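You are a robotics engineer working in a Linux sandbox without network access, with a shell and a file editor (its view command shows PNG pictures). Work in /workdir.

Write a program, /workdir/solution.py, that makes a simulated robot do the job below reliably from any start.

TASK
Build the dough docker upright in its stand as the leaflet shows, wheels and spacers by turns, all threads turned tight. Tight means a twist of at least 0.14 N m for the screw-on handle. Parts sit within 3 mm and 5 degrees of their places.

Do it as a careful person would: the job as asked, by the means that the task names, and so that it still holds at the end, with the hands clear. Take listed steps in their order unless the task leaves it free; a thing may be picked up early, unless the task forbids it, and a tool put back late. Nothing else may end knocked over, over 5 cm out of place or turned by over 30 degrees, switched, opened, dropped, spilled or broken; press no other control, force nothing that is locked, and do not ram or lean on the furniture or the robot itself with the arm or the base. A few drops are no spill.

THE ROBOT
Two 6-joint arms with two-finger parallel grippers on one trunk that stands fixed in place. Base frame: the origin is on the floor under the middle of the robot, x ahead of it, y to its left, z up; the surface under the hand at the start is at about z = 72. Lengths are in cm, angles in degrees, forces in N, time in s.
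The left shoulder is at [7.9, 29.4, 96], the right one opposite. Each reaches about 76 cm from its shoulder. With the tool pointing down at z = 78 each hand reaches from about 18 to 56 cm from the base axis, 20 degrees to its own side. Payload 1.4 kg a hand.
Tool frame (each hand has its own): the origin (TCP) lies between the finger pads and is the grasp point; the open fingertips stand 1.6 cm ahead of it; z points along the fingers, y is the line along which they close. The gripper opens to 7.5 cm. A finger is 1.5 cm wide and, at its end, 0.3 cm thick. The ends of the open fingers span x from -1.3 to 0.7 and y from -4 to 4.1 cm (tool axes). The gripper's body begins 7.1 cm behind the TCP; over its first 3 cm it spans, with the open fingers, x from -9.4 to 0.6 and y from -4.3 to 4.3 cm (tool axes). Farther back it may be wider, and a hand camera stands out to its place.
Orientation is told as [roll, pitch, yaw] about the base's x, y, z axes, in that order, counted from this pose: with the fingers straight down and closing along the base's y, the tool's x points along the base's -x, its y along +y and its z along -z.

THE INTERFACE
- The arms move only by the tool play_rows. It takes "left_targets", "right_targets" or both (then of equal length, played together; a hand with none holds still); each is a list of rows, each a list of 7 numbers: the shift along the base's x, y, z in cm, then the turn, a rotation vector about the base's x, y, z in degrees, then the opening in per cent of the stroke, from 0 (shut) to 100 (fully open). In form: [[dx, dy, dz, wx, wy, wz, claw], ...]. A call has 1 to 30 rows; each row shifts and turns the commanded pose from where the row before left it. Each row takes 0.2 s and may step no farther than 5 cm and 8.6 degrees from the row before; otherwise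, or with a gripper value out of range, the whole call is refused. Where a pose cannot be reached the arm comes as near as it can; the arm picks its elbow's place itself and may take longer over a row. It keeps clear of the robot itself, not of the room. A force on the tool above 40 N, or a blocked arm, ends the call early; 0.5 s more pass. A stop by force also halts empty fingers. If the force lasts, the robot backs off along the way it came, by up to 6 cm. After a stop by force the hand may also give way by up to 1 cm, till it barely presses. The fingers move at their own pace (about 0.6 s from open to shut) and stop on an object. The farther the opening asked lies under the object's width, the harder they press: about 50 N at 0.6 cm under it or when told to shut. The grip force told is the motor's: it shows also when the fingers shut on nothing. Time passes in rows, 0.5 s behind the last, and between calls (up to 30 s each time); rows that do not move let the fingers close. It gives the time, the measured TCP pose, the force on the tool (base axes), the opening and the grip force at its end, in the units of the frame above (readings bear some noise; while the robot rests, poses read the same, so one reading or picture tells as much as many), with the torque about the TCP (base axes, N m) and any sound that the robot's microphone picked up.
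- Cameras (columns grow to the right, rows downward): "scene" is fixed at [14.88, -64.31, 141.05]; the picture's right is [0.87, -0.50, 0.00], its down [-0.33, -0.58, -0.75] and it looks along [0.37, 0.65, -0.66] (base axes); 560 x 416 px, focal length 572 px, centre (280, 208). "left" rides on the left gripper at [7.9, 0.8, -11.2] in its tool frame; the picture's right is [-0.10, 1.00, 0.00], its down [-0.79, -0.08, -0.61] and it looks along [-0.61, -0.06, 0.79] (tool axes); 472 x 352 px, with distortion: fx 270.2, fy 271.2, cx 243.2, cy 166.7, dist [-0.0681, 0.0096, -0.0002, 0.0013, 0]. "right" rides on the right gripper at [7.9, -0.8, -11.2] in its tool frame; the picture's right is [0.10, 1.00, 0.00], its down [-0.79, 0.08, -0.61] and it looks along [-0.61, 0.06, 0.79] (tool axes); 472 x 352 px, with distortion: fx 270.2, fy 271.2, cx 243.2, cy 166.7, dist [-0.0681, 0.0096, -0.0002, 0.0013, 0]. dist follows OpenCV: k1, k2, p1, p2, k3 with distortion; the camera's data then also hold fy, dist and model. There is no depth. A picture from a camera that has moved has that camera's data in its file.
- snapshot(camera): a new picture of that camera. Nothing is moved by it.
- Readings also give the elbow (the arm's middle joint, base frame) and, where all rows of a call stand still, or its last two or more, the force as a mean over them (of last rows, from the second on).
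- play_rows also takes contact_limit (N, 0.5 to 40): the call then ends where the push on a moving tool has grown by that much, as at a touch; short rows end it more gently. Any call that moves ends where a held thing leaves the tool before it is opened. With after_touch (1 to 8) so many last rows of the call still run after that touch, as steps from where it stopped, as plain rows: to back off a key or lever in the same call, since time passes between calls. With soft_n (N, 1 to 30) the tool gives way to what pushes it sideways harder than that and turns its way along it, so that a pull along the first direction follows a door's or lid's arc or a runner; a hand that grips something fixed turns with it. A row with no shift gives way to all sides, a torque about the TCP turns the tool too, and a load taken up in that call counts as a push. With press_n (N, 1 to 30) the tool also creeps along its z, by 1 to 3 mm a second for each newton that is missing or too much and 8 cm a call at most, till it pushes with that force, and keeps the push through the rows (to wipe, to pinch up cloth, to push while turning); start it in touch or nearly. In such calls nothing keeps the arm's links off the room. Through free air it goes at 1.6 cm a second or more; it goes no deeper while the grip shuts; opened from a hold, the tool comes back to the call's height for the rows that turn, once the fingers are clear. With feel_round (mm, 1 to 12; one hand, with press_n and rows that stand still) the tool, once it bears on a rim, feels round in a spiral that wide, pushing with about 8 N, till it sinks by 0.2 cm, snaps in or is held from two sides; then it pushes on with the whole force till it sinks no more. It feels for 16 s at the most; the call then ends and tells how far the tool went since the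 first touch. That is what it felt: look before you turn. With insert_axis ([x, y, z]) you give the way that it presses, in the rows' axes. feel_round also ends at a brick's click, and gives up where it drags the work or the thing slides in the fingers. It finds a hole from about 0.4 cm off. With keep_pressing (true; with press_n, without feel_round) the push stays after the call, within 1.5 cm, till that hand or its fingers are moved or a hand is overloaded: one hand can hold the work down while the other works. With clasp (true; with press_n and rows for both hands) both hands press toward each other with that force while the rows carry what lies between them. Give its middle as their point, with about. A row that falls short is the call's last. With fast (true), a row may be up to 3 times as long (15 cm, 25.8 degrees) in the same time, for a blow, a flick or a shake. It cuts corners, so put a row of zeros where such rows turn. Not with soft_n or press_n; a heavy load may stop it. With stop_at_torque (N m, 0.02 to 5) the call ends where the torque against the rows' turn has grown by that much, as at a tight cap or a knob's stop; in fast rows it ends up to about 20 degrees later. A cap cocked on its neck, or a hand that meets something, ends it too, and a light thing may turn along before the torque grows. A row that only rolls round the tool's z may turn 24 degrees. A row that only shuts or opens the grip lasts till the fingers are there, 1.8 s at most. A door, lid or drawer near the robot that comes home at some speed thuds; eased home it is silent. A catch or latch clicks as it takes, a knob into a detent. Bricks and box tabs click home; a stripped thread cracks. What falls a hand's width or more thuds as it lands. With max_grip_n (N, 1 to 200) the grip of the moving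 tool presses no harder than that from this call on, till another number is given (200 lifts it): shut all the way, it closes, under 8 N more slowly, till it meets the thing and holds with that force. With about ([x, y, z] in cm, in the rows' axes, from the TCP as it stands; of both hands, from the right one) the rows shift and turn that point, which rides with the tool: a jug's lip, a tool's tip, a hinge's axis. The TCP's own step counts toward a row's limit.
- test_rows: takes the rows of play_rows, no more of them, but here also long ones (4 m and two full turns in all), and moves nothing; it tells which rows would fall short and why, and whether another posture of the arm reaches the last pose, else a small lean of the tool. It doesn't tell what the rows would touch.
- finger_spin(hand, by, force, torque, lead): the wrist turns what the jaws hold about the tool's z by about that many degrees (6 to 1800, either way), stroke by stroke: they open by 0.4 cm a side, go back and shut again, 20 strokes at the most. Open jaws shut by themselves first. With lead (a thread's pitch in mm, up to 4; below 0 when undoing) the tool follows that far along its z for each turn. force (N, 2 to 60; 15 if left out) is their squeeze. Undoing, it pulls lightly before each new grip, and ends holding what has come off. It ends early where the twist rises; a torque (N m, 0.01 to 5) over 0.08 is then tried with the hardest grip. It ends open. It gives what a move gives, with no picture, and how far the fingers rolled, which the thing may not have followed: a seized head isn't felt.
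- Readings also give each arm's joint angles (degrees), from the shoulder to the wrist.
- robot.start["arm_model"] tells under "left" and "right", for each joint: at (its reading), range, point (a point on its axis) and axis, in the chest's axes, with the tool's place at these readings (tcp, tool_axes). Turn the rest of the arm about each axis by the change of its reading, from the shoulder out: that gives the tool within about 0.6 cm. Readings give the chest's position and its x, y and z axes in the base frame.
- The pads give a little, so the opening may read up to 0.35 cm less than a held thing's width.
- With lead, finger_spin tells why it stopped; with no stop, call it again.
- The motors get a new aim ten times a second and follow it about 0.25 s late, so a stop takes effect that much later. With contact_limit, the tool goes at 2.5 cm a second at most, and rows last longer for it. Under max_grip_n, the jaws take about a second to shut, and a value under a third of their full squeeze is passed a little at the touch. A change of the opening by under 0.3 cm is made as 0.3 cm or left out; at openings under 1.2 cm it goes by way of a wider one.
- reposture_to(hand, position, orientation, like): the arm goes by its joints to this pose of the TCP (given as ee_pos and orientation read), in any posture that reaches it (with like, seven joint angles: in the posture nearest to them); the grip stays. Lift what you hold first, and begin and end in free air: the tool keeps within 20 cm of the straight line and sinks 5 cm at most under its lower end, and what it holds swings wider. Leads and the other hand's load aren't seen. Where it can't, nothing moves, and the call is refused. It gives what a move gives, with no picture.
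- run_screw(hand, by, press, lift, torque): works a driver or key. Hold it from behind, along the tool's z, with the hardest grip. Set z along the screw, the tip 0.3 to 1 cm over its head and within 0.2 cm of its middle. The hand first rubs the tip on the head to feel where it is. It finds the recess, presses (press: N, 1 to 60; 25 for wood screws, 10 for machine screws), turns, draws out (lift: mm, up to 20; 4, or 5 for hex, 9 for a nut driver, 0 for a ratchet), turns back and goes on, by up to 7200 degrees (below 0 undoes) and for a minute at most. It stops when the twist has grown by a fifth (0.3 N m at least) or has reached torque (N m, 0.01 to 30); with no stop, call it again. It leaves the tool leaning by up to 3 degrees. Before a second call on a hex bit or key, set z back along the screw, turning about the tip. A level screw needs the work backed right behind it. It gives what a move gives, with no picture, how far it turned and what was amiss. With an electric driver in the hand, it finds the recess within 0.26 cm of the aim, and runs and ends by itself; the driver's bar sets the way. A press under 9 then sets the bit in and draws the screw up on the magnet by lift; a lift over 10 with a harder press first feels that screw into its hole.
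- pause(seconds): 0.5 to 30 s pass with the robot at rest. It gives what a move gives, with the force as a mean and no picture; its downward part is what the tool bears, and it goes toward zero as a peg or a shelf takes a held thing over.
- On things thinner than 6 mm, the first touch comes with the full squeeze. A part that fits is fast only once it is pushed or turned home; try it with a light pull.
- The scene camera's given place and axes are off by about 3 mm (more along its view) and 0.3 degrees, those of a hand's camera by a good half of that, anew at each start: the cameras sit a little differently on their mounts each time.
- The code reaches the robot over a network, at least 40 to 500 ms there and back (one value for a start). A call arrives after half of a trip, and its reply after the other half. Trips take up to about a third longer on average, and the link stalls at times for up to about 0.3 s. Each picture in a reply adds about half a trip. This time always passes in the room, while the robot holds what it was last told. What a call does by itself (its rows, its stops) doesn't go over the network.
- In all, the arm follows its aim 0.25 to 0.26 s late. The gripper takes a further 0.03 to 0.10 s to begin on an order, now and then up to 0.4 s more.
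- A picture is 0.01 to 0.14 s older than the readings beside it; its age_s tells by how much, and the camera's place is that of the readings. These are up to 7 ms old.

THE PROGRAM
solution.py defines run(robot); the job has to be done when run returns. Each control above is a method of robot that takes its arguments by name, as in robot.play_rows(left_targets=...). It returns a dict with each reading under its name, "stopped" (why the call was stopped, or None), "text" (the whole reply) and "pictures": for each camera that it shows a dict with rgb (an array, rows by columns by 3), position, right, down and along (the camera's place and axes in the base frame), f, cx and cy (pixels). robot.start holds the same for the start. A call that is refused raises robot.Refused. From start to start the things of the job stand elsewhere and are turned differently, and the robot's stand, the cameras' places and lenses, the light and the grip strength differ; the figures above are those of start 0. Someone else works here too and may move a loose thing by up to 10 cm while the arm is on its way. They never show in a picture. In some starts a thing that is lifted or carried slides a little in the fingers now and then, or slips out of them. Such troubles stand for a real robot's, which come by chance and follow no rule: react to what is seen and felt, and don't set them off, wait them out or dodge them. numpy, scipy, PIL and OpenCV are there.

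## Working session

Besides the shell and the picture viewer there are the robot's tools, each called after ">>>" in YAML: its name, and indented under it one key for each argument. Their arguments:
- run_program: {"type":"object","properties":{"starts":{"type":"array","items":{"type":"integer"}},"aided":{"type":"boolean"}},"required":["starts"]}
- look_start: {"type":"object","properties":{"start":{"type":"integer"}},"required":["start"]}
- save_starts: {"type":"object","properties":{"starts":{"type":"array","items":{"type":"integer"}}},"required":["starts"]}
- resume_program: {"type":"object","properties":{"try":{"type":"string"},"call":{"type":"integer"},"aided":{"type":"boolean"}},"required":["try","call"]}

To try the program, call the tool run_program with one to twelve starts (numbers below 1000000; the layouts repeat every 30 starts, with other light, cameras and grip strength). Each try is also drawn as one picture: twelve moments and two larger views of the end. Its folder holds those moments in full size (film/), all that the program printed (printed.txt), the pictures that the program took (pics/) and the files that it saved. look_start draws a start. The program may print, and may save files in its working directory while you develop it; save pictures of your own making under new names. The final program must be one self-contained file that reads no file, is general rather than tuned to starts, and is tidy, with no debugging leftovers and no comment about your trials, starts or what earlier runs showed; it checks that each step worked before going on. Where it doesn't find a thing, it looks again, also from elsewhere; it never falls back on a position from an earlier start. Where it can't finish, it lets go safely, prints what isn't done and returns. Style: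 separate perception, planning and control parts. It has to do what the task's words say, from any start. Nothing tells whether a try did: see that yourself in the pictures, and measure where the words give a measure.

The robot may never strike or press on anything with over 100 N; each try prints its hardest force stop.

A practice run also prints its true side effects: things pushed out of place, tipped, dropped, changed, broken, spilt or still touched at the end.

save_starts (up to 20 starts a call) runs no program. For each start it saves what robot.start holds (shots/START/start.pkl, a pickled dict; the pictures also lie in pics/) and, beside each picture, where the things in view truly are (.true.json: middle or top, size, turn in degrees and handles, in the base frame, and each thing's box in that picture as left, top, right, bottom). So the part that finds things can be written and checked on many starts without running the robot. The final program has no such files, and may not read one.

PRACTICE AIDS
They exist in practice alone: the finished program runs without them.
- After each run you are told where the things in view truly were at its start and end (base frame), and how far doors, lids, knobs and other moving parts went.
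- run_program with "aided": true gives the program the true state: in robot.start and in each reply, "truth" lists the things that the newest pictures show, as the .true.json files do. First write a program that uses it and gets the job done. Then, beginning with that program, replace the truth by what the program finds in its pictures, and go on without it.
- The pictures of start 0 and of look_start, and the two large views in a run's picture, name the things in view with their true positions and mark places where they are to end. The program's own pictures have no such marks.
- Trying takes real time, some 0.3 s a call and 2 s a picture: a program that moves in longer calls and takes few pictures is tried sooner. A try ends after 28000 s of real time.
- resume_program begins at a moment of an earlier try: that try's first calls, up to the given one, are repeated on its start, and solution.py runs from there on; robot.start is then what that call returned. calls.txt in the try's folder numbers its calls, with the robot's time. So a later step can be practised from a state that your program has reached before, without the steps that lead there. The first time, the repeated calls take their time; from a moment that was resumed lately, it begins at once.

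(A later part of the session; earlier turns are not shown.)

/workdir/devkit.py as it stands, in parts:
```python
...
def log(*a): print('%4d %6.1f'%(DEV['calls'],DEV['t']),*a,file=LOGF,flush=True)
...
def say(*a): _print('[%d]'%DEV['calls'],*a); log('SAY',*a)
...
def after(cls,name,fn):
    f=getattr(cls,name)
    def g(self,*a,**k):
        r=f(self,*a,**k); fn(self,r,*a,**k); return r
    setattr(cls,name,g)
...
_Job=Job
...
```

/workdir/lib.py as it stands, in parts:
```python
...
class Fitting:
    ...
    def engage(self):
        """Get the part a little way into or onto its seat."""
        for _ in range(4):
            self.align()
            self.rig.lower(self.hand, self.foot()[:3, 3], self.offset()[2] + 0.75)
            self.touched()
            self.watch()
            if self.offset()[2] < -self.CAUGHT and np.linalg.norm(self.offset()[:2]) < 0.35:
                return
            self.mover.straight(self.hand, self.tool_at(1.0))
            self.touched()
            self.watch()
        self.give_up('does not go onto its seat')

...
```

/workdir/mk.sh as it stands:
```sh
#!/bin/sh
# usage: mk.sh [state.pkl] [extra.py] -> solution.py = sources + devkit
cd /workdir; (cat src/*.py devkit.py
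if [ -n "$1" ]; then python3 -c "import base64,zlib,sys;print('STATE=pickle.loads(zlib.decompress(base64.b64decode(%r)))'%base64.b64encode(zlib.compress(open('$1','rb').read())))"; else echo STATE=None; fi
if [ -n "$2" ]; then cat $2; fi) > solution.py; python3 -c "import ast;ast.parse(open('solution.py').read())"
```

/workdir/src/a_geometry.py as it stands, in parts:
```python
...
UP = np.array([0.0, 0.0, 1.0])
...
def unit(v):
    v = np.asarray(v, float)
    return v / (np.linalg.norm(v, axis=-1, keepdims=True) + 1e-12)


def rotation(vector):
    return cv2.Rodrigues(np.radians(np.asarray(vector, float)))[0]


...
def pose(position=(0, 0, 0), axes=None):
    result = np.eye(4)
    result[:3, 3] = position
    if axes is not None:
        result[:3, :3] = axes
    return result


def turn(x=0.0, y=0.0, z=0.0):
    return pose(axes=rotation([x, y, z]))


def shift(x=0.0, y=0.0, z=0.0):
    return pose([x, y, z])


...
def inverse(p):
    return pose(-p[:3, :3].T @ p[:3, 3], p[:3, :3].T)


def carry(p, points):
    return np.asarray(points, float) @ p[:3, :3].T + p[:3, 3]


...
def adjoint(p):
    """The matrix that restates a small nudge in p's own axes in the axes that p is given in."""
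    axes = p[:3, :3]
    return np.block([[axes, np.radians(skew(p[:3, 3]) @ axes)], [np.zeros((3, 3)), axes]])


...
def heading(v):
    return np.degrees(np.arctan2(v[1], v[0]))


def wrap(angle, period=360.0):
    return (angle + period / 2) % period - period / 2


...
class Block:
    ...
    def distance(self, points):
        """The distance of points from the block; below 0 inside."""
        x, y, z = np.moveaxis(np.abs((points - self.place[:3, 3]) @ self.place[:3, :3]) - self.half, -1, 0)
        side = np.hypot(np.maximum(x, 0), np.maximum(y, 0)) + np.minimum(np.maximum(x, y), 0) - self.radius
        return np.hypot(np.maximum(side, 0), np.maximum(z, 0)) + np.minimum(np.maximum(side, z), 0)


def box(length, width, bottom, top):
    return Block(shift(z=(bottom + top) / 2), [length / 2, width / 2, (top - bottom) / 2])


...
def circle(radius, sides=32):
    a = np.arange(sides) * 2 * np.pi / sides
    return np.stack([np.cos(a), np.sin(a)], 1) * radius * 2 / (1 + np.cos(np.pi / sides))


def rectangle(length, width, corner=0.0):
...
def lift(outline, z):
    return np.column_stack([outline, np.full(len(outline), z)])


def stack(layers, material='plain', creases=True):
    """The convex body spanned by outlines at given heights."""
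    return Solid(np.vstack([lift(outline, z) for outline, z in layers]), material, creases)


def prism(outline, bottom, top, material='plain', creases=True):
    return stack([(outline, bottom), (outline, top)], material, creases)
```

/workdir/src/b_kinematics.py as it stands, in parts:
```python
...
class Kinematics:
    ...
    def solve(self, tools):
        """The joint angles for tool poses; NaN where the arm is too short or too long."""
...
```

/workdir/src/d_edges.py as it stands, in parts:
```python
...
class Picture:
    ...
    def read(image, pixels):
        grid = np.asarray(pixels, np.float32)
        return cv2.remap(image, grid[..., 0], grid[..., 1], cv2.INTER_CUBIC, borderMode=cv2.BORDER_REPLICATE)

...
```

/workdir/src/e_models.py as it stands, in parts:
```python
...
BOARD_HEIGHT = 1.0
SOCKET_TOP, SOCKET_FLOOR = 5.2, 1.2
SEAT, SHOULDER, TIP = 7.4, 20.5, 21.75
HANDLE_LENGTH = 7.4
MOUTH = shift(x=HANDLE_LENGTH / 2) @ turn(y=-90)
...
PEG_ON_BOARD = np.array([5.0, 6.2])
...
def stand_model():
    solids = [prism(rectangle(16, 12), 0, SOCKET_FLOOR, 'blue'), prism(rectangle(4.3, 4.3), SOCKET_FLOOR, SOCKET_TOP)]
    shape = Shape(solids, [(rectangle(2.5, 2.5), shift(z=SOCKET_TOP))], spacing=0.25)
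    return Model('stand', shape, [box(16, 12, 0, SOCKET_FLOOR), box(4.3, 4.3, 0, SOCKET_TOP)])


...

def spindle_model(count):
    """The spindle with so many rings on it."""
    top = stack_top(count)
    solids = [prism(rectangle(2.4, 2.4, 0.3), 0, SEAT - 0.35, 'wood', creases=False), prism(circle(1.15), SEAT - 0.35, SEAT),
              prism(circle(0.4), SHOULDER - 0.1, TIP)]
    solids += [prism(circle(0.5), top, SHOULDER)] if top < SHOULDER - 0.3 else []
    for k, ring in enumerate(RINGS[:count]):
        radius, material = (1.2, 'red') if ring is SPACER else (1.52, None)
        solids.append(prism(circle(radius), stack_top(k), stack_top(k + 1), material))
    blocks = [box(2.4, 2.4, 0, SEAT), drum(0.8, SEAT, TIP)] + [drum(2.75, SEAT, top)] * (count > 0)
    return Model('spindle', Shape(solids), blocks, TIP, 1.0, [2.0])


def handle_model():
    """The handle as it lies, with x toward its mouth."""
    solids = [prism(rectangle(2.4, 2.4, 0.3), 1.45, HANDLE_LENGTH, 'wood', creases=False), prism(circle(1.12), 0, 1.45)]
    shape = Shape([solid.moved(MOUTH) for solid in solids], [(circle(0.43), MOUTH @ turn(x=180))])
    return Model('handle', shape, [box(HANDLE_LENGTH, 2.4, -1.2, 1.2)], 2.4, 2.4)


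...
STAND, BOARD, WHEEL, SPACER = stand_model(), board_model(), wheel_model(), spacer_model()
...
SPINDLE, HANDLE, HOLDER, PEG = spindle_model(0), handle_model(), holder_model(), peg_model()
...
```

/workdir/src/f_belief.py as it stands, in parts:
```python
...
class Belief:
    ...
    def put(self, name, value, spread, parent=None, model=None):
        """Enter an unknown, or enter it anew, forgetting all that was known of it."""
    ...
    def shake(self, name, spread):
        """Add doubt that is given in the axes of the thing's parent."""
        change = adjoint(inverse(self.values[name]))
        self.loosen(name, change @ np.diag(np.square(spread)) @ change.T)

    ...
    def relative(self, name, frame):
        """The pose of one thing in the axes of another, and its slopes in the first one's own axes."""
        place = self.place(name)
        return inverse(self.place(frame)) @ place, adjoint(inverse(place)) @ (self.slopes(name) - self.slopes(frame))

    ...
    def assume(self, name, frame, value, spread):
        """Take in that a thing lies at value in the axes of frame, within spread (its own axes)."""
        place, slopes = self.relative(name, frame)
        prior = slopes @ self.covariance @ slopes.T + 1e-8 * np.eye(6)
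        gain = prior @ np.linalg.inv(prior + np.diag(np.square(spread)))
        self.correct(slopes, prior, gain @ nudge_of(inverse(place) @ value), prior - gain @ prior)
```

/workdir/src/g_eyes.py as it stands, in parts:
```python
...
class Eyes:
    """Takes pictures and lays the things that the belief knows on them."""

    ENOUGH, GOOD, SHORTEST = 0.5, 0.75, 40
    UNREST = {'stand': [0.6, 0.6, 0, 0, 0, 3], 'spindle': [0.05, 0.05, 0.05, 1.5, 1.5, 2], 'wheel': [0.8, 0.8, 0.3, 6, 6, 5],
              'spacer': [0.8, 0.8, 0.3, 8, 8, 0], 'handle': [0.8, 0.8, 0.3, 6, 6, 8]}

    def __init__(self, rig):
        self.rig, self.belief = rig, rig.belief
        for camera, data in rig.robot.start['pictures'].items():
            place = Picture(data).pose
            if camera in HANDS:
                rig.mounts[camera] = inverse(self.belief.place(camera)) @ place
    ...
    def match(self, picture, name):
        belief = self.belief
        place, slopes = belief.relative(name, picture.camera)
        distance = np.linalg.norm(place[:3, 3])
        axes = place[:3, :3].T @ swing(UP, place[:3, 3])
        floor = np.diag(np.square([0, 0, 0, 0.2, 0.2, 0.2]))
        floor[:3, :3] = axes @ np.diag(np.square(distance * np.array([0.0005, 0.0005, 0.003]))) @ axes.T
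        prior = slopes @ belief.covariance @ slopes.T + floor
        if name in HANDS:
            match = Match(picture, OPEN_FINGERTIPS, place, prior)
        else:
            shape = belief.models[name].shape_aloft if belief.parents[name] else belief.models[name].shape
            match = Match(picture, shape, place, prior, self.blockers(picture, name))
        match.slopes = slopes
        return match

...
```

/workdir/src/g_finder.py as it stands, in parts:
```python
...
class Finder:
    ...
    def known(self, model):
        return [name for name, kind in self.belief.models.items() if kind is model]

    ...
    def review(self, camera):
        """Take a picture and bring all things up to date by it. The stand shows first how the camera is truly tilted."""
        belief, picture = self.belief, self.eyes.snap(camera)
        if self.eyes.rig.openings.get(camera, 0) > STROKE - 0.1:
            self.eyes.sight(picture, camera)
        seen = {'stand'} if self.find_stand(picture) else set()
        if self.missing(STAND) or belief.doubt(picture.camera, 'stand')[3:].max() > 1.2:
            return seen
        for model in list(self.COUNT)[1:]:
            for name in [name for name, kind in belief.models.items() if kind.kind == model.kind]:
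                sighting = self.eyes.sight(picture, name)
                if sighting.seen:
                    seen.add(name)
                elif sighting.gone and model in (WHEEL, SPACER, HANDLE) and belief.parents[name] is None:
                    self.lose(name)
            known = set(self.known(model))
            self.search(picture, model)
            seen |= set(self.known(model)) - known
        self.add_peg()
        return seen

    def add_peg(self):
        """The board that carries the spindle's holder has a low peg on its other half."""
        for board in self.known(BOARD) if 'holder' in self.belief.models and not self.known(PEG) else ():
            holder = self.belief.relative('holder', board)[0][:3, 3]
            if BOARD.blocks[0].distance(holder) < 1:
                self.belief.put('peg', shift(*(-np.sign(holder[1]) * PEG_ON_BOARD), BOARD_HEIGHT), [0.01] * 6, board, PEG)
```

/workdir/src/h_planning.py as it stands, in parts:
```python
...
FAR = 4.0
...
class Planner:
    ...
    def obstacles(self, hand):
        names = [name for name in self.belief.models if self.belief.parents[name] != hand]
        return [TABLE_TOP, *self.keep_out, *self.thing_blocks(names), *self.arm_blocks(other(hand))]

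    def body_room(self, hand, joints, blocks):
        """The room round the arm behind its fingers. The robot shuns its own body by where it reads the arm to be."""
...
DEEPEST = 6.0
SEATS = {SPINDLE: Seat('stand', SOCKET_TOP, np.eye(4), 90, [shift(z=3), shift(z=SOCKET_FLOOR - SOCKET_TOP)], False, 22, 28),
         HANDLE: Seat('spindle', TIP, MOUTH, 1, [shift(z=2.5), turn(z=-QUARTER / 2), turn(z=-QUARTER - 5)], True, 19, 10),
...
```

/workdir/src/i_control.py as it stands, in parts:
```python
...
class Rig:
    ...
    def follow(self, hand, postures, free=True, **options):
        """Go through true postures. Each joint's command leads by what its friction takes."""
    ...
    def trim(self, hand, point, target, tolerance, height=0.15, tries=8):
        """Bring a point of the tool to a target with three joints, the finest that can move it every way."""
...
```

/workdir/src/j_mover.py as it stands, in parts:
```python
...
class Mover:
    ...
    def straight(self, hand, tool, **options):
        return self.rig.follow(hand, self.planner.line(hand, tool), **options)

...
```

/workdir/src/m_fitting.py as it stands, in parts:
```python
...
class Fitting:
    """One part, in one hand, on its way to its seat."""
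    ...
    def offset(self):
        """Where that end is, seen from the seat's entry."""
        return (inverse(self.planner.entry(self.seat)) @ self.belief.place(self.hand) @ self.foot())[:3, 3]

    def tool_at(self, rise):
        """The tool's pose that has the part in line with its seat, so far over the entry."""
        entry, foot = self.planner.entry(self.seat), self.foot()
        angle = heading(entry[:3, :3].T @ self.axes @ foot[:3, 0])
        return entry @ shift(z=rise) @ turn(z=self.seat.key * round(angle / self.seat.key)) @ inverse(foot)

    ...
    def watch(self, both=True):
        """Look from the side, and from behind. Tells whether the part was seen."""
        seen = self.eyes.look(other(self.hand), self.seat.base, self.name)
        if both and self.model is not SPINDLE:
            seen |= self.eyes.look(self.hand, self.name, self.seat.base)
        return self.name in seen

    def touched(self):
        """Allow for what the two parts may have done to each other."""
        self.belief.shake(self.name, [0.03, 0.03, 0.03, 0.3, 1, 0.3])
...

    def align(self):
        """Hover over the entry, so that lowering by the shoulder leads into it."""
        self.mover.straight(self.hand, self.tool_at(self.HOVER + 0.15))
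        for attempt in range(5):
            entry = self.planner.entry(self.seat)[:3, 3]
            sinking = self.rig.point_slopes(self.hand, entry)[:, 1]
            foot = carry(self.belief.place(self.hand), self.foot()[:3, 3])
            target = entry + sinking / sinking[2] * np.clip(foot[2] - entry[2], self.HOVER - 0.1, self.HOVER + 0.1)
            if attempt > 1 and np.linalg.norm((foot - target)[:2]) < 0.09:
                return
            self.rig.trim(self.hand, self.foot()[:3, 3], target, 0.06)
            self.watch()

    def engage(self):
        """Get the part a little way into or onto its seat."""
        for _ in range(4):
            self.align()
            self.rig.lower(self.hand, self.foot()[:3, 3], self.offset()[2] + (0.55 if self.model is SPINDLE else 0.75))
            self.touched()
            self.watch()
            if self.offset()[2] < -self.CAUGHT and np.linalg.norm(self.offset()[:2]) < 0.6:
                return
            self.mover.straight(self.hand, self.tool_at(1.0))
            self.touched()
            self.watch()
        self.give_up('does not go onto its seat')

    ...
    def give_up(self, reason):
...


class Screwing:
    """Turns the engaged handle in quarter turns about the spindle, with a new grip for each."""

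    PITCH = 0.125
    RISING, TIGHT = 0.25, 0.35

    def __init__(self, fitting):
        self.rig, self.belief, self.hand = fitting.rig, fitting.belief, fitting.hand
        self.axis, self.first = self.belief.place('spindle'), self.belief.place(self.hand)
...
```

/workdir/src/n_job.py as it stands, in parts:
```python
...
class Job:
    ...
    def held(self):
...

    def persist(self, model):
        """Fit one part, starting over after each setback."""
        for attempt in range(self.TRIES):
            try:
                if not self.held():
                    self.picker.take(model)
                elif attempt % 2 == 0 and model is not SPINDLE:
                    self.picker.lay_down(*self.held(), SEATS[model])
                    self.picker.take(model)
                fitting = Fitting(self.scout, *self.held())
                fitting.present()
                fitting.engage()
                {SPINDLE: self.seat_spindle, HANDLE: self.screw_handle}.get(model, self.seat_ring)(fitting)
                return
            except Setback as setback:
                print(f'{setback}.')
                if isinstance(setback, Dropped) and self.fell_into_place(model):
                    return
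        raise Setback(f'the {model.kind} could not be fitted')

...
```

```bash
cd /workdir && cp -r src src_v2 && python3 - <<'E'
import re
def sub(f,a,b,n=1):
    s=open('src/'+f).read(); assert s.count(a)>=1,(f,a); open('src/'+f,'w').write(s.replace(a,b) if n==0 else s.replace(a,b,n))
sub('e_models.py','''    solids = [prism(rectangle(2.4, 2.4, 0.3), 0, SEAT - 0.35, 'wood', creases=False), prism(circle(1.15), SEAT - 0.35, SEAT),
              prism(circle(0.4), SHOULDER - 0.1, TIP)]''','''    solids = [wooden_grip(0, SEAT - 0.4), prism(circle(1.15), SEAT - 0.4, SEAT), prism(circle(0.4), SHOULDER - 0.1, TIP)]''')
sub('e_models.py','''def spindle_model(count):''','''def wooden_grip(bottom, top):
    end, side = rectangle(GRIP - 0.3, GRIP - 0.3, 0.1), rectangle(GRIP, GRIP, 0.25)
    return stack([(end, bottom), (side, bottom + 0.15), (side, top - 0.15), (end, top)], 'wood', creases=False)


def spindle_model(count):''')
sub('e_models.py','''prism(rectangle(2.4, 2.4, 0.3), 1.45, HANDLE_LENGTH, 'wood', creases=False)''','wooden_grip(1.45, HANDLE_LENGTH)')
sub('e_models.py','SOCKET_TOP, SOCKET_FLOOR = 5.2, 1.2\n','SOCKET_TOP, SOCKET_FLOOR = 5.2, 1.2\nSOCKET, GRIP = 2.5, 2.4\n')
sub('e_models.py','rectangle(2.5, 2.5)','rectangle(SOCKET, SOCKET)')
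sub('e_models.py','box(2.4, 2.4, 0, SEAT)','box(GRIP, GRIP, 0, SEAT)')
sub('e_models.py','[box(HANDLE_LENGTH, 2.4, -1.2, 1.2)], 2.4, 2.4)','[box(HANDLE_LENGTH, GRIP, -GRIP / 2, GRIP / 2)], GRIP, GRIP)')
sub('f_belief.py','''        """Add doubt that is given in the axes of the thing's parent."""
        change = adjoint(inverse(self.values[name]))
''','''        """Add doubt that is given in the axes of the hand that holds a thing. The spindle hardly spins between the pads."""
        change = adjoint(inverse(self.values[name]))
        change[5] *= 0.15 if self.models[name] is SPINDLE else 1
''')
sub('g_eyes.py',"'spindle': [0.05, 0.05, 0.05, 1.5, 1.5, 2]","'spindle': [0.05, 0.05, 0.05, 1.5, 1.5, 0]")
sub('g_eyes.py',"floor = np.diag(np.square([0, 0, 0, 0.2, 0.2, 0.2]))","floor = np.diag(np.square([0, 0, 0, 0.2, 0.2, 8 if name == 'spindle' else 0.2]))")
s=open('src/g_finder.py').read()
s=s[:s.index('    def add_peg')].replace('self.add_peg()','self.note_holder()')+'''    def note_holder(self):
        """The holder keeps the spindle square to its board, which shows the turn far better. That board has a low peg, too."""
        belief = self.belief
        for board in self.known(BOARD) if self.known(SPINDLE) and belief.parents['spindle'] is None else ():
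            place = belief.relative('spindle', board)[0]
            if BOARD.blocks[0].distance(place[:3, 3]) < 1:
                belief.assume('spindle', board, place @ turn(z=-wrap(heading(place[:3, 0]), 90)), [99] * 5 + [0.3])
                belief.put('peg', shift(*(-np.sign(place[1, 3]) * PEG_ON_BOARD), BOARD_HEIGHT), [0.01] * 6, board, PEG)
'''
open('src/g_finder.py','w').write(s)
sub('h_planning.py','False, 22, 28)','False, 22, 20)')
sub('m_fitting.py','self.offset()[2] + (0.55 if self.model is SPINDLE else 0.75))','self.offset()[2] + 0.75)')
sub('m_fitting.py','''            if self.offset()[2] < -self.CAUGHT and np.linalg.norm(self.offset()[:2]) < 0.6:
''','''            if self.is_caught():
''')
sub('m_fitting.py','''    def align(self):''','''    def is_caught(self):
        return self.offset()[2] < -self.CAUGHT and np.linalg.norm(self.offset()[:2]) < 0.6

    def align(self):''')
sub('m_fitting.py','''class Screwing:''','''class Socketing(Fitting):
    """The spindle's square foot has next to no play in the stand, and no chamfer.

    It is leant so that one corner dips into the socket, slid until that corner meets the socket's, and stood upright as it sinks.
    """

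    LEAN, CAUGHT = 14.0, 0.45
    CORNERS = lift(rectangle(2, 2), 0)

    def leaning(self, corner, gap, depth, lean=LEAN, twist=0.0):
        """The tool's pose that has the foot's corner so far from the socket's two walls, and so deep."""
        entry = self.planner.entry(self.seat)
        low = pose(corner * (SOCKET / 2 - gap) - depth * UP, rotation(unit(np.cross(UP, corner)) * lean))
        return entry @ low @ turn(z=twist) @ shift(*(-corner * GRIP / 2)) @ inverse(entry) @ self.tool_at(0)

    def awkwardness(self, corner):
        joints = self.rig.kinematics[self.hand].solve([self.leaning(corner, 0.7, depth) for depth in (-1, 1)])
        strain = self.planner.strain(self.hand, joints).max()
        if np.isinf(strain):
            return strain
        return strain + FAR - self.planner.body_room(self.hand, joints, self.planner.obstacles(self.hand)).min()

    def steer(self, corner, gap, depth, tries):
        point = carry(inverse(self.tool_at(0)) @ self.planner.entry(self.seat), corner * GRIP / 2)
        self.rig.trim(self.hand, point, carry(self.leaning(corner, gap, depth), point), 0.2, 0.06, tries)

    def enter(self, corner, twist):
        for depth in (-1.2, -0.4):
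            self.mover.straight(self.hand, self.leaning(corner, 0.7, depth, twist=twist))
            self.watch()
        for depth in (0.0, 0.12):
            self.steer(corner, 0.65, depth, 3)
            self.watch()
        self.steer(corner, -0.35, 0.32, 1)
        self.touched()
        self.watch()
        stages = zip((0.6, 0.9, 1.1, 1.2, 1.3, 1.4), self.LEAN * np.array([1, 0.85, 0.65, 0.45, 0.25, 0]))
        tools = [self.leaning(corner, -0.25, depth, lean, twist) for depth, lean in stages]
        self.rig.follow(self.hand, self.rig.kinematics[self.hand].solve(tools), free=False, pace=0.4)
        self.touched()
        self.watch()

    def engage(self):
        """Later tries go by another corner, and with the foot turned a little either way."""
        corners = sorted(self.CORNERS, key=self.awkwardness)
        corners = [corner for corner in corners if self.awkwardness(corner) < min(self.awkwardness(corners[0]) + 1, FAR + 3)]
        for corner, twist in zip(itertools.cycle(corners), (0, 0, 2.5, -2.5, 5, -5)):
            self.enter(corner, twist)
            if self.is_caught():
                return
            self.mover.straight(self.hand, self.tool_at(1.5))
            self.touched()
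        self.give_up('does not go into the stand')


class Screwing:''')
sub('n_job.py','fitting = Fitting(self.scout, *self.held())','fitting = (Socketing if model is SPINDLE else Fitting)(self.scout, *self.held())')
E
cat > x1.py <<'E'
def _engage(self):
    order=sorted(self.CORNERS,key=self.awkwardness); res=[]
    E=self.planner.entry(self.seat); toward=self.rig.kinematics[self.hand].points[0]-E[:3,3]
    for c in order:
        a=self.awkwardness(c); d=wrap(heading(E[:3,:3]@c)-heading(toward)); log('CORNER',c,a,d)
        if a>4: res.append('%d:%.1f -'%(d,a)); continue
        self.enter(c,0); T={x['name'].split()[-1]:x for x in DEV['truth']}
        res.append('%d:%.1f %s z%.2f y%d'%(d,a,'OK' if self.is_caught() else 'no',self.offset()[2],wrap(T['spindle']['yaw']-T['stand']['yaw'],90)))
        self.mover.straight(self.hand,self.tool_at(1.5),free=False,pace=1); self.touched()
    say(' | '.join(res)); raise SystemError
Socketing.engage=_engage
def _w(self,r,**k):
    f=sys._getframe(2)
    while 'corner' not in f.f_locals and f.f_back: f=f.f_back
    c=f.f_locals.get('corner')
    if c is not None:
        p=carry(inverse(self.planner.entry(self.seat))@self.belief.place(self.hand)@inverse(self.tool_at(0))@self.planner.entry(self.seat),c*1.2); log(' LOW gap',1.25-p[:2]*c[:2],'depth %.2f'%-p[2])
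after(Fitting,'watch',_w)
_b=_Job.build
def _build(self):
    try: _b(self)
    except SystemError: pass
_Job.build=_build; _Job.let_go=lambda self:None
E
cat fake.py | head -70; python3 fake.py 0 6 2>&1 | tail -12
```

```text
exec(open('dbg.py').read())
import sys,traceback
class Fake:
    class Refused(Exception): pass
    def __init__(self,s):
        self.start=start_of(s); self.K={h:Kinematics(self.start['arm_model'][h],self.start['chest position']) for h in HANDS}
        self.cmd={h:tool_reading(self.start,h) for h in HANDS}; self.q={h:self.K[h].solve(self.cmd[h]) for h in HANDS}; self.w={h:7.5 for h in HANDS}
        self.mount={h:inverse(self.cmd[h])@Picture(self.start['pictures'][h]).pose for h in HANDS}; self.calls=self.pics=self.rows=self.strokes=0
        T=truth_of(s); self.T=[]; rng=np.random.default_rng(s)
        for n,m in(('docker stand',STAND),('docker spindle',SPINDLE),('spiked wheel board',BOARD),('docker parts board',BOARD),('spiked wheel',WHEEL),('red spacer',SPACER),('screw-on handle',HANDLE)):
            for t in T.get(n,[]):
                c=np.array(t['centre']); R=rotation([0,0,t['yaw']+90*(m is BOARD) if m is not HANDLE else rng.uniform(0,360)])
                if m in(STAND,BOARD,SPINDLE): c[2]=72+(m is SPINDLE)
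                self.T.append([m,pose(c,R),t['tilt']])
        boards=[p for m,p,_ in self.T if m is BOARD]
        for e in self.T:
            if e[0] in(WHEEL,SPACER,HANDLE):
                tilt=abs(90-e[2]) if e[0] is HANDLE else min(e[2],180-e[2])
                if tilt>2 and boards:
                    b=min(boards,key=lambda b:np.linalg.norm(b[:2,3]-e[1][:2,3])); l=carry(inverse(b),e[1][:3,3])[:2]; k=np.argmax(np.abs(l)-[16,13.5]); out=b[:3,k]*np.sign(l[k])
                    e[1]=pose(e[1][:3,3],rotation(np.cross(UP,out)*tilt)@e[1][:3,:3])
        self.short={m.kind:c-sum(e[0] is m for e in self.T) for m,c in Finder.COUNT.items() if c>sum(e[0] is m for e in self.T)}
        for m,c in Finder.COUNT.items():
            while sum(e[0] is m for e in self.T)<c and m is not BOARD:
                p=np.array([rng.uniform(25,55),rng.uniform(15,48)*(1 if m is WHEEL else -1),0])
                d=min(BOARD.blocks[0].moved(b).distance(p+[0,0,72.99]) for b in boards)
                if min(np.linalg.norm(e[1][:2,3]-p[:2]) for e in self.T if e[0] is not BOARD)>9 and (d>4 or d<0): self.T.append([m,pose(p+[0,0,72+(d<0)+m.height/2]),0])
    def play_rows(self,stop_at_torque=None,**k):
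        self.calls+=1; stopped=None; text=''
        for h in HANDS:
            rows=k.get(h+'_targets',[]); assert len(rows)<=30
            for r in rows:
                self.rows+=1; assert np.linalg.norm(r[:3])<=5 and np.linalg.norm(r[3:6])<=8.6 and 0<=r[6]<=100
                self.cmd[h]=pose(self.cmd[h][:3,3]+r[:3],rotation(r[3:6])@self.cmd[h][:3,:3]); q=self.K[h].solve(self.cmd[h])
                if np.isnan(q).any() or (q<self.K[h].range[:,0]).any() or (q>self.K[h].range[:,1]).any(): text='as far as the arm can'; print('   LIMIT',h,q); self.cmd[h]=self.K[h].forward(self.q[h]); break
                b=Rig.BAND*[1,np.linalg.norm(self.cmd[h][:2,3]-self.K[h].points[0][:2])/50,1,1,1,1]; self.q[h]=np.clip(self.q[h],q-b,q+b); self.w[h]=r[6]*.075
            if rows and self.w[h]==0:
                B=self.job.belief; p=self.K[h].forward(self.q[h])[:3,3]
                near=[(min(b.moved(B.place(n)).distance(p) for b in m.blocks)-(B.parents[n]==h)*99,m.width) for n,m in B.models.items() if m.width]
                self.w[h]=min(near)[1]-.08
        if stop_at_torque:
            self.strokes+=1
            if self.strokes>24: stopped='the torque grew'; self.cmd={h:self.K[h].forward(self.q[h]) for h in HANDS}
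        r=dict(stopped=stopped,text=text,time_s=self.rows*.2+self.calls*.7)
        for h in HANDS:
            T=self.K[h].forward(self.q[h]); r[h+'_ee_pos']=T[:3,3]; r[h+'_orientation']=Rotation.from_matrix(T[:3,:3]@FINGERS_DOWN.T).as_euler('xyz',degrees=True); r[h+'_width']=self.w[h]
        return r
    def snapshot(self,camera):
        self.pics+=1; d=dict(self.start['pictures'][camera])
        if camera in HANDS:
            C=self.K[camera].forward(self.q[camera])@self.mount[camera]; d.update(position=C[:3,3],right=C[:3,0],down=C[:3,1],along=C[:3,2])
        return dict(pictures={camera:d})
def outline(eyes,picture,name):
    return Outline(picture,eyes.belief.models[name].shape,eyes.belief.relative(name,picture.camera)[0],eyes.blockers(picture,name))
def sight(self,picture,name):
    if name in HANDS: return Sighting(True,False)
    o=outline(self,picture,name); return Sighting(o.length>40,False)
Eyes.sight=sight
def search(self,picture,model):
    B=self.belief
    for e in list(self.eyes.rig.robot.T):
        if e[0] is model and self.missing(model):
            name=next(n for n in([model.kind] if self.COUNT[model]==1 else [f'{model.kind} {k}' for k in range(5)]) if n not in B.models)
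            B.put(name,e[1],[.01]*6,None,model); o=outline(self.eyes,picture,name)
            if o.share>(.3 if model is SPINDLE else .6) and o.length>50:
                self.eyes.rig.robot.T=[x for x in self.eyes.rig.robot.T if x is not e]
                if model is SPINDLE: B.put('holder',e[1],[.01]*6,None,HOLDER)
            else: B.forget(name)
Finder.search=search; Belief.doubt=lambda *a:np.zeros(6)
def wrap_note(cls,name,fn):
0 S10 spi:r0.8 whe:l0.1 spa:r0.1 whe:l0.1 spa:l0.6 whe:l0.1 spa:r0.6 whe:l0.5 spa:l0.9 whe:l0.9 han:r1.6 calls 322 pics 174 t 736 20s
6 S10 spi:r0.6 whe:l0.0 spa:r0.0 whe:l0.0 spa:r0.1 whe:l0.1 spa:r1.1 whe:r0.5 spa:r3.7 whe:l0.9 han:r3.6 calls 322 pics 173 t 749 25s
```

```bash
cd /workdir && ./mk.sh "" x1.py
```

```text
(no output)
```

>>> run_program:
  starts: [6,1,32,35,37,40]
  aided: true

```text
start 6: the program ran to its end; ended at 173 s after 107 calls; force stops 0; side effects: dk spindle is still touched; picture: runs/022_start6/film.png
truly, at the start (base frame, cm): docker stand middle [32.4, -11.3, 74.6], turned -62.0 degrees; docker spindle middle [36.4, -48.0, 83.9], turned -84.0 degrees; spiked wheel middle [25.4, 8.7, 73.9], turned 50.0 degrees; spiked wheel middle [28.5, 17.6, 73.9], turned 94.0 degrees; red spacer middle [21.1, -32.6, 73.5], turned -19.0 degrees; spiked wheel middle [46.2, 26.1, 73.9], turned -58.0 degrees; red spacer middle [25.2, -38.6, 73.5], turned -93.0 degrees; spiked wheel middle [37.6, 21.3, 73.9], turned -160.0 degrees; red spacer middle [45.7, -40.0, 73.5], turned -36.0 degrees; spiked wheel middle [44.1, 7.9, 73.9], turned 48.0 degrees; screw-on handle middle [36.5, -29.6, 74.2], turned -90.0 degrees; docker parts board middle [33.7, -41.2, 73.7], turned -84.0 degrees;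 spiked wheel board middle [35.2, 16.9, 72.5], turned -86.0 degrees; docker leaflet middle [65.2, -29.2, 85.3], turned -98.0 degrees
truly, at the end (base frame, cm): docker stand middle [32.4, -11.3, 74.6], turned -62.0 degrees; docker spindle middle [32.6, -11.6, 89.5], turned 27.0 degrees; spiked wheel middle [25.4, 8.7, 73.9], turned 50.0 degrees; red spacer middle [47.9, -48.0, 73.5], turned -63.0 degrees; spiked wheel middle [28.5, 17.6, 73.9], turned 94.0 degrees; red spacer middle [21.1, -32.6, 73.5], turned -19.0 degrees; spiked wheel middle [46.2, 26.1, 73.9], turned -58.0 degrees; red spacer middle [25.2, -38.6, 73.5], turned -93.0 degrees; spiked wheel middle [37.6, 21.3, 73.9], turned -160.0 degrees; red spacer middle [45.7, -40.0, 73.5], turned -36.0 degrees; spiked wheel middle [44.1, 7.9, 73.9], turned 48.0 degrees; screw-on handle middle [36.5, -29.6, 74.2], turned -103.0 degrees; spiked wheel board middle [35.2, 16.9, 72.5], turned -86.0 degrees; docker parts board middle [33.7, -41.2, 73.7], turned -84.0 degrees; docker leaflet middle [65.2, -29.2, 85.3], turned -98.0 degrees
[107] 126:1.8 OK z-1.42 y-1 | 36:1.8 OK z-1.39 y-1 | -53:1.8 OK z-1.20 y0 | -143:1.7 OK z-1.29 y-1
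[107] END t 173.3 cpu 23

start 1: the program ran to its end; ended at 172 s after 98 calls; force stops 0; side effects: dk spindle is still touched; picture: runs/022_start1/film.png
truly, at the start (base frame, cm): docker stand middle [41.4, 3.4, 74.6], turned -78.0 degrees; docker spindle middle [46.7, -30.6, 83.9], turned -87.0 degrees; spiked wheel middle [40.0, 23.8, 73.9], turned 118.0 degrees; red spacer middle [58.2, -31.2, 73.5], turned 153.0 degrees; spiked wheel middle [43.9, 35.7, 73.9], turned 113.0 degrees; red spacer middle [35.5, -10.9, 73.5], turned 60.0 degrees; spiked wheel middle [62.6, 36.9, 73.9], turned -70.0 degrees; red spacer middle [35.8, -23.5, 73.5], turned -30.0 degrees; spiked wheel middle [53.8, 31.6, 73.9], turned -56.0 degrees; red spacer middle [53.5, -26.8, 73.5], turned 121.0 degrees; spiked wheel middle [48.4, 21.3, 73.9], turned -6.0 degrees; screw-on handle middle [59.0, -12.0, 74.2], turned -21.0 degrees; docker parts board middle [44.4, -23.7, 73.7], turned -87.0 degrees; spiked wheel board middle [50.1, 30.1, 72.5], turned -98.0 degrees; docker leaflet middle [78.8, -18.5, 85.3], turned -92.0 degrees
truly, at the end (base frame, cm): docker stand middle [41.4, 3.4, 74.6], turned -78.0 degrees; docker spindle middle [41.0, 3.2, 89.4], turned -78.0 degrees; spiked wheel middle [40.0, 23.8, 73.9], turned 118.0 degrees; red spacer middle [58.2, -31.2, 73.5], turned 153.0 degrees; spiked wheel middle [43.9, 35.7, 73.9], turned 113.0 degrees; red spacer middle [35.5, -10.9, 73.5], turned 60.0 degrees; spiked wheel middle [62.6, 36.9, 73.9], turned -70.0 degrees; red spacer middle [35.8, -23.5, 73.5], turned -30.0 degrees; spiked wheel middle [53.8, 31.6, 73.9], turned -56.0 degrees; red spacer middle [53.4, -26.8, 73.5], turned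 121.0 degrees; spiked wheel middle [48.4, 21.3, 73.9], turned -6.0 degrees; screw-on handle middle [59.0, -12.0, 74.2], turned -21.0 degrees; spiked wheel board middle [50.1, 30.1, 72.5], turned -98.0 degrees; docker parts board middle [44.4, -23.7, 73.7], turned -87.0 degrees
[98] 13:1.8 OK z-1.20 y-1 | 103:2.0 OK z-1.53 y0 | -76:2.2 OK z-1.16 y-1 | -166:inf -
[98] END t 171.6 cpu 44

start 32: the program ran to its end; ended at 120 s after 73 calls; force stops 0; side effects: dk spindle is still touched; picture: runs/022_start32/film.png
truly, at the start (base frame, cm): docker stand middle [34.7, 8.7, 74.6], turned -116.0 degrees; docker spindle middle [37.1, -25.3, 83.9], turned -92.0 degrees; spiked wheel middle [35.2, 25.0, 73.9], turned 28.0 degrees; red spacer middle [47.5, -29.2, 73.5], turned -92.0 degrees; spiked wheel middle [27.5, 35.3, 73.9], turned -141.0 degrees; red spacer middle [25.0, -12.3, 73.5], turned 83.0 degrees; spiked wheel middle [49.2, 42.9, 73.9], turned 46.0 degrees; red spacer middle [31.1, -18.6, 73.5], turned -163.0 degrees; spiked wheel middle [39.8, 40.5, 73.9], turned -46.0 degrees; red spacer middle [50.8, -23.3, 73.5], turned 0.0 degrees; spiked wheel middle [46.6, 26.4, 73.9], turned -11.0 degrees; screw-on handle middle [44.8, -11.5, 74.2], turned -14.0 degrees; docker parts board middle [35.3, -18.3, 73.7], turned -92.0 degrees; spiked wheel board middle [36.4, 38.4, 72.5], turned -88.0 degrees; docker leaflet middle [71.6, -8.5, 85.3], turned -90.0 degrees
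truly, at the end (base frame, cm): docker stand middle [34.7, 8.7, 74.6], turned -116.0 degrees; docker spindle middle [35.2, 8.4, 89.4], turned -27.0 degrees; spiked wheel middle [35.2, 25.0, 73.9], turned 28.0 degrees; red spacer middle [47.5, -29.2, 73.5], turned -92.0 degrees; spiked wheel middle [27.5, 35.3, 73.9], turned -141.0 degrees; red spacer middle [25.0, -12.3, 73.5], turned 83.0 degrees; spiked wheel middle [49.2, 42.9, 73.9], turned 46.0 degrees; red spacer middle [31.1, -18.6, 73.5], turned -163.0 degrees; spiked wheel middle [39.8, 40.5, 73.9], turned -46.0 degrees; red spacer middle [50.8, -23.3, 73.5], turned 0.0 degrees; spiked wheel middle [46.6, 26.4, 73.9], turned -11.0 degrees; screw-on handle middle [44.8, -11.5, 74.2], turned -9.0 degrees; spiked wheel board middle [36.4, 38.4, 72.5], turned -88.0 degrees; docker parts board middle [35.3, -18.3, 73.7], turned -92.0 degrees; docker leaflet middle [71.6, -8.5, 85.3], turned -90.0 degrees
[73] -34:1.8 OK z-1.31 y0 | 55:2.0 no z0.17 y-1 | -124:inf - | 145:inf -
[73] END t 120.2 cpu 23

start 35: the program ran to its end; ended at 187 s after 102 calls; force stops 0; side effects: dk spindle is still touched; picture: runs/022_start35/film.png
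truly, at the start (base frame, cm): docker stand middle [36.7, 4.4, 74.6], turned -124.0 degrees; docker spindle middle [36.3, -32.0, 83.9], turned -87.0 degrees; spiked wheel middle [28.9, 22.7, 73.9], turned -77.0 degrees; red spacer middle [48.1, -33.8, 73.5], turned -133.0 degrees; spiked wheel middle [28.5, 35.9, 73.9], turned -77.0 degrees; red spacer middle [33.3, -12.5, 73.5], turned -161.0 degrees; spiked wheel middle [48.4, 39.6, 73.9], turned -82.0 degrees; red spacer middle [31.4, -25.1, 73.5], turned -21.0 degrees; spiked wheel middle [38.0, 35.8, 73.9], turned -49.0 degrees; red spacer middle [43.1, -32.2, 73.5], turned 131.0 degrees; spiked wheel middle [36.7, 23.9, 73.9], turned 102.0 degrees; screw-on handle middle [34.8, -17.8, 74.2], turned 143.0 degrees; docker parts board middle [34.0, -25.1, 73.7], turned -87.0 degrees; spiked wheel board middle [34.4, 33.8, 72.5], turned -91.0 degrees; docker leaflet middle [66.0, -18.1, 85.3], turned -90.0 degrees
truly, at the end (base frame, cm): docker stand middle [28.5, 4.5, 74.6], turned -124.0 degrees; docker spindle middle [28.4, 3.8, 89.2], turned -33.0 degrees; spiked wheel middle [28.9, 22.7, 73.9], turned -77.0 degrees; red spacer middle [48.1, -33.8, 73.5], turned -133.0 degrees; spiked wheel middle [28.5, 35.9, 73.9], turned -77.0 degrees; red spacer middle [33.3, -12.5, 73.5], turned -161.0 degrees; spiked wheel middle [48.4, 39.6, 73.9], turned -82.0 degrees; red spacer middle [31.4, -25.1, 73.5], turned -21.0 degrees; red spacer middle [43.1, -32.2, 73.5], turned 131.0 degrees; spiked wheel middle [36.7, 23.9, 73.9], turned 102.0 degrees; screw-on handle middle [34.8, -17.8, 74.2], turned 140.0 degrees; spiked wheel board middle [34.4, 33.8, 72.5], turned -91.0 degrees; docker parts board middle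 [34.0, -25.1, 73.7], turned -87.0 degrees
[50] the spindle and its seat cannot be seen together.
[102] 133:1.7 OK z-1.43 y0 | 43:1.7 OK z-1.28 y1 | -46:1.8 OK z-1.33 y1 | -136:6.1 -
[102] END t 186.8 cpu 27

start 37: the program ran to its end; ended at 141 s after 64 calls; force stops 0; side effects: dk spindle is still touched; picture: runs/022_start37/film.png
truly, at the start (base frame, cm): docker stand middle [38.3, 0.2, 74.6], turned 38.0 degrees; docker spindle middle [34.8, -37.2, 83.9], turned -88.0 degrees; spiked wheel middle [28.2, 16.2, 73.9], turned -4.0 degrees; red spacer middle [40.1, -38.4, 73.5], turned -155.0 degrees; spiked wheel middle [33.0, 34.4, 73.9], turned -25.0 degrees; red spacer middle [26.1, -17.0, 73.5], turned 178.0 degrees; spiked wheel middle [51.6, 35.2, 73.9], turned -66.0 degrees; red spacer middle [22.2, -26.0, 73.5], turned 109.0 degrees; spiked wheel middle [37.4, 24.7, 73.9], turned 0.0 degrees; red spacer middle [46.9, -30.9, 73.5], turned 149.0 degrees; spiked wheel middle [42.7, 16.1, 73.9], turned 16.0 degrees; screw-on handle middle [36.2, -29.3, 74.2], turned -172.0 degrees; docker parts board middle [32.6, -30.2, 73.7], turned -88.0 degrees; docker leaflet middle [70.9, -12.6, 85.3], turned -86.0 degrees; spiked wheel board middle [39.5, 27.5, 72.5], turned -94.0 degrees
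truly, at the end (base frame, cm): docker stand middle [38.3, 0.2, 74.6], turned 38.0 degrees; docker spindle middle [41.6, -2.1, 87.4], turned -52.0 degrees; red spacer middle [42.7, -34.4, 73.5], turned -147.0 degrees; red spacer middle [25.9, -15.1, 73.5], turned -174.0 degrees; spiked wheel middle [51.6, 35.2, 73.9], turned -66.0 degrees; red spacer middle [23.2, -24.6, 73.5], turned 117.0 degrees; red spacer middle [48.4, -26.1, 73.5], turned 157.0 degrees; spiked wheel middle [42.7, 16.1, 73.9], turned 16.0 degrees; screw-on handle middle [37.7, -25.9, 74.2], turned 137.0 degrees; spiked wheel board middle [39.5, 27.5, 72.5], turned -94.0 degrees; docker leaflet middle [70.9, -12.6, 85.3], turned -86.0 degrees; docker parts board middle [34.1, -27.3, 73.7], turned -81.0 degrees
  r = _umath_linalg.det(a, signature=signature)
[64] ] @ a[:3, :3].T))
                                          ~~~~~~~~~~~~~~~^^^^^^^^^^^^^^^^^^^^^^^^^
  File "solution.py", line 30, in rotation_vector
    return Rotation.from_matrix(matrix[:3, :3]).as_rotvec(degrees=True)
           ~~~~~~~~~~~~~~~~~~~~^^^^^^^^^^^^^^^^
  File "scipy/spatial/transform/_rotation.pyx", line 1159, in scipy.spatial.transform._rotation.Rotation.from_matrix
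    u, s, vh = gufunc(a, signature=signature)
               ~~~~~~^^^^^^^^^^^^^^^^^^^^^^^^
    raise LinAlgError("SVD did not converge")
numpy.linalg.LinAlgError: SVD did not converge

[64] END t 139.6 cpu 28

start 40: the program ran to its end; ended at 163 s after 92 calls; force stops 0; side effects: dk spindle is still touched; picture: runs/022_start40/film.png
truly, at the start (base frame, cm): docker stand middle [37.3, -6.0, 74.6], turned -170.0 degrees; docker spindle middle [37.5, -41.0, 83.9], turned -90.0 degrees; spiked wheel middle [24.9, 15.6, 73.9], turned 96.0 degrees; red spacer middle [43.0, -45.2, 73.5], turned 101.0 degrees; spiked wheel middle [26.4, 26.9, 73.9], turned -2.0 degrees; red spacer middle [28.8, -28.4, 73.5], turned -11.0 degrees; spiked wheel middle [51.7, 30.2, 73.5], turned 164.0 degrees; red spacer middle [23.5, -31.7, 73.5], turned 149.0 degrees; spiked wheel middle [39.1, 21.2, 73.9], turned 41.0 degrees; red spacer middle [45.3, -40.8, 73.5], turned 87.0 degrees; spiked wheel middle [43.4, 11.9, 73.9], turned 139.0 degrees; screw-on handle middle [48.9, -21.7, 74.2], turned 43.0 degrees; docker parts board middle [35.5, -34.0, 73.7], turned -90.0 degrees; spiked wheel board middle [34.8, 22.0, 72.5], turned -86.0 degrees; docker leaflet middle [68.8, -22.3, 85.3], turned -85.0 degrees
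truly, at the end (base frame, cm): docker stand middle [37.3, -6.0, 74.6], turned -170.0 degrees; docker spindle middle [37.1, -6.3, 89.2], turned -81.0 degrees; spiked wheel middle [24.9, 15.6, 73.9], turned 96.0 degrees; red spacer middle [43.0, -45.2, 73.5], turned 101.0 degrees; spiked wheel middle [26.4, 26.9, 73.9], turned -2.0 degrees; red spacer middle [28.8, -28.4, 73.5], turned -11.0 degrees; spiked wheel middle [51.7, 30.2, 73.5], turned 164.0 degrees; red spacer middle [23.5, -31.7, 73.5], turned 149.0 degrees; spiked wheel middle [39.1, 21.2, 73.9], turned 41.0 degrees; red spacer middle [45.3, -40.8, 73.5], turned 87.0 degrees; spiked wheel middle [43.4, 11.9, 73.9], turned 139.0 degrees; screw-on handle middle [48.9, -21.7, 74.2], turned 44.0 degrees; spiked wheel board middle [34.8, 22.0, 72.5], turned -86.0 degrees; docker parts board middle [35.5, -34.0, 73.7], turned -90.0 degrees; docker leaflet middle [68.8, -22.3, 85.3], turned -85.0 degrees
[92] 109:1.7 OK z-1.38 y0 | 19:1.8 OK z-1.34 y-1 | -70:2.3 OK z-1.27 y-1 | -160:inf -
[92] END t 162.5 cpu 31
```

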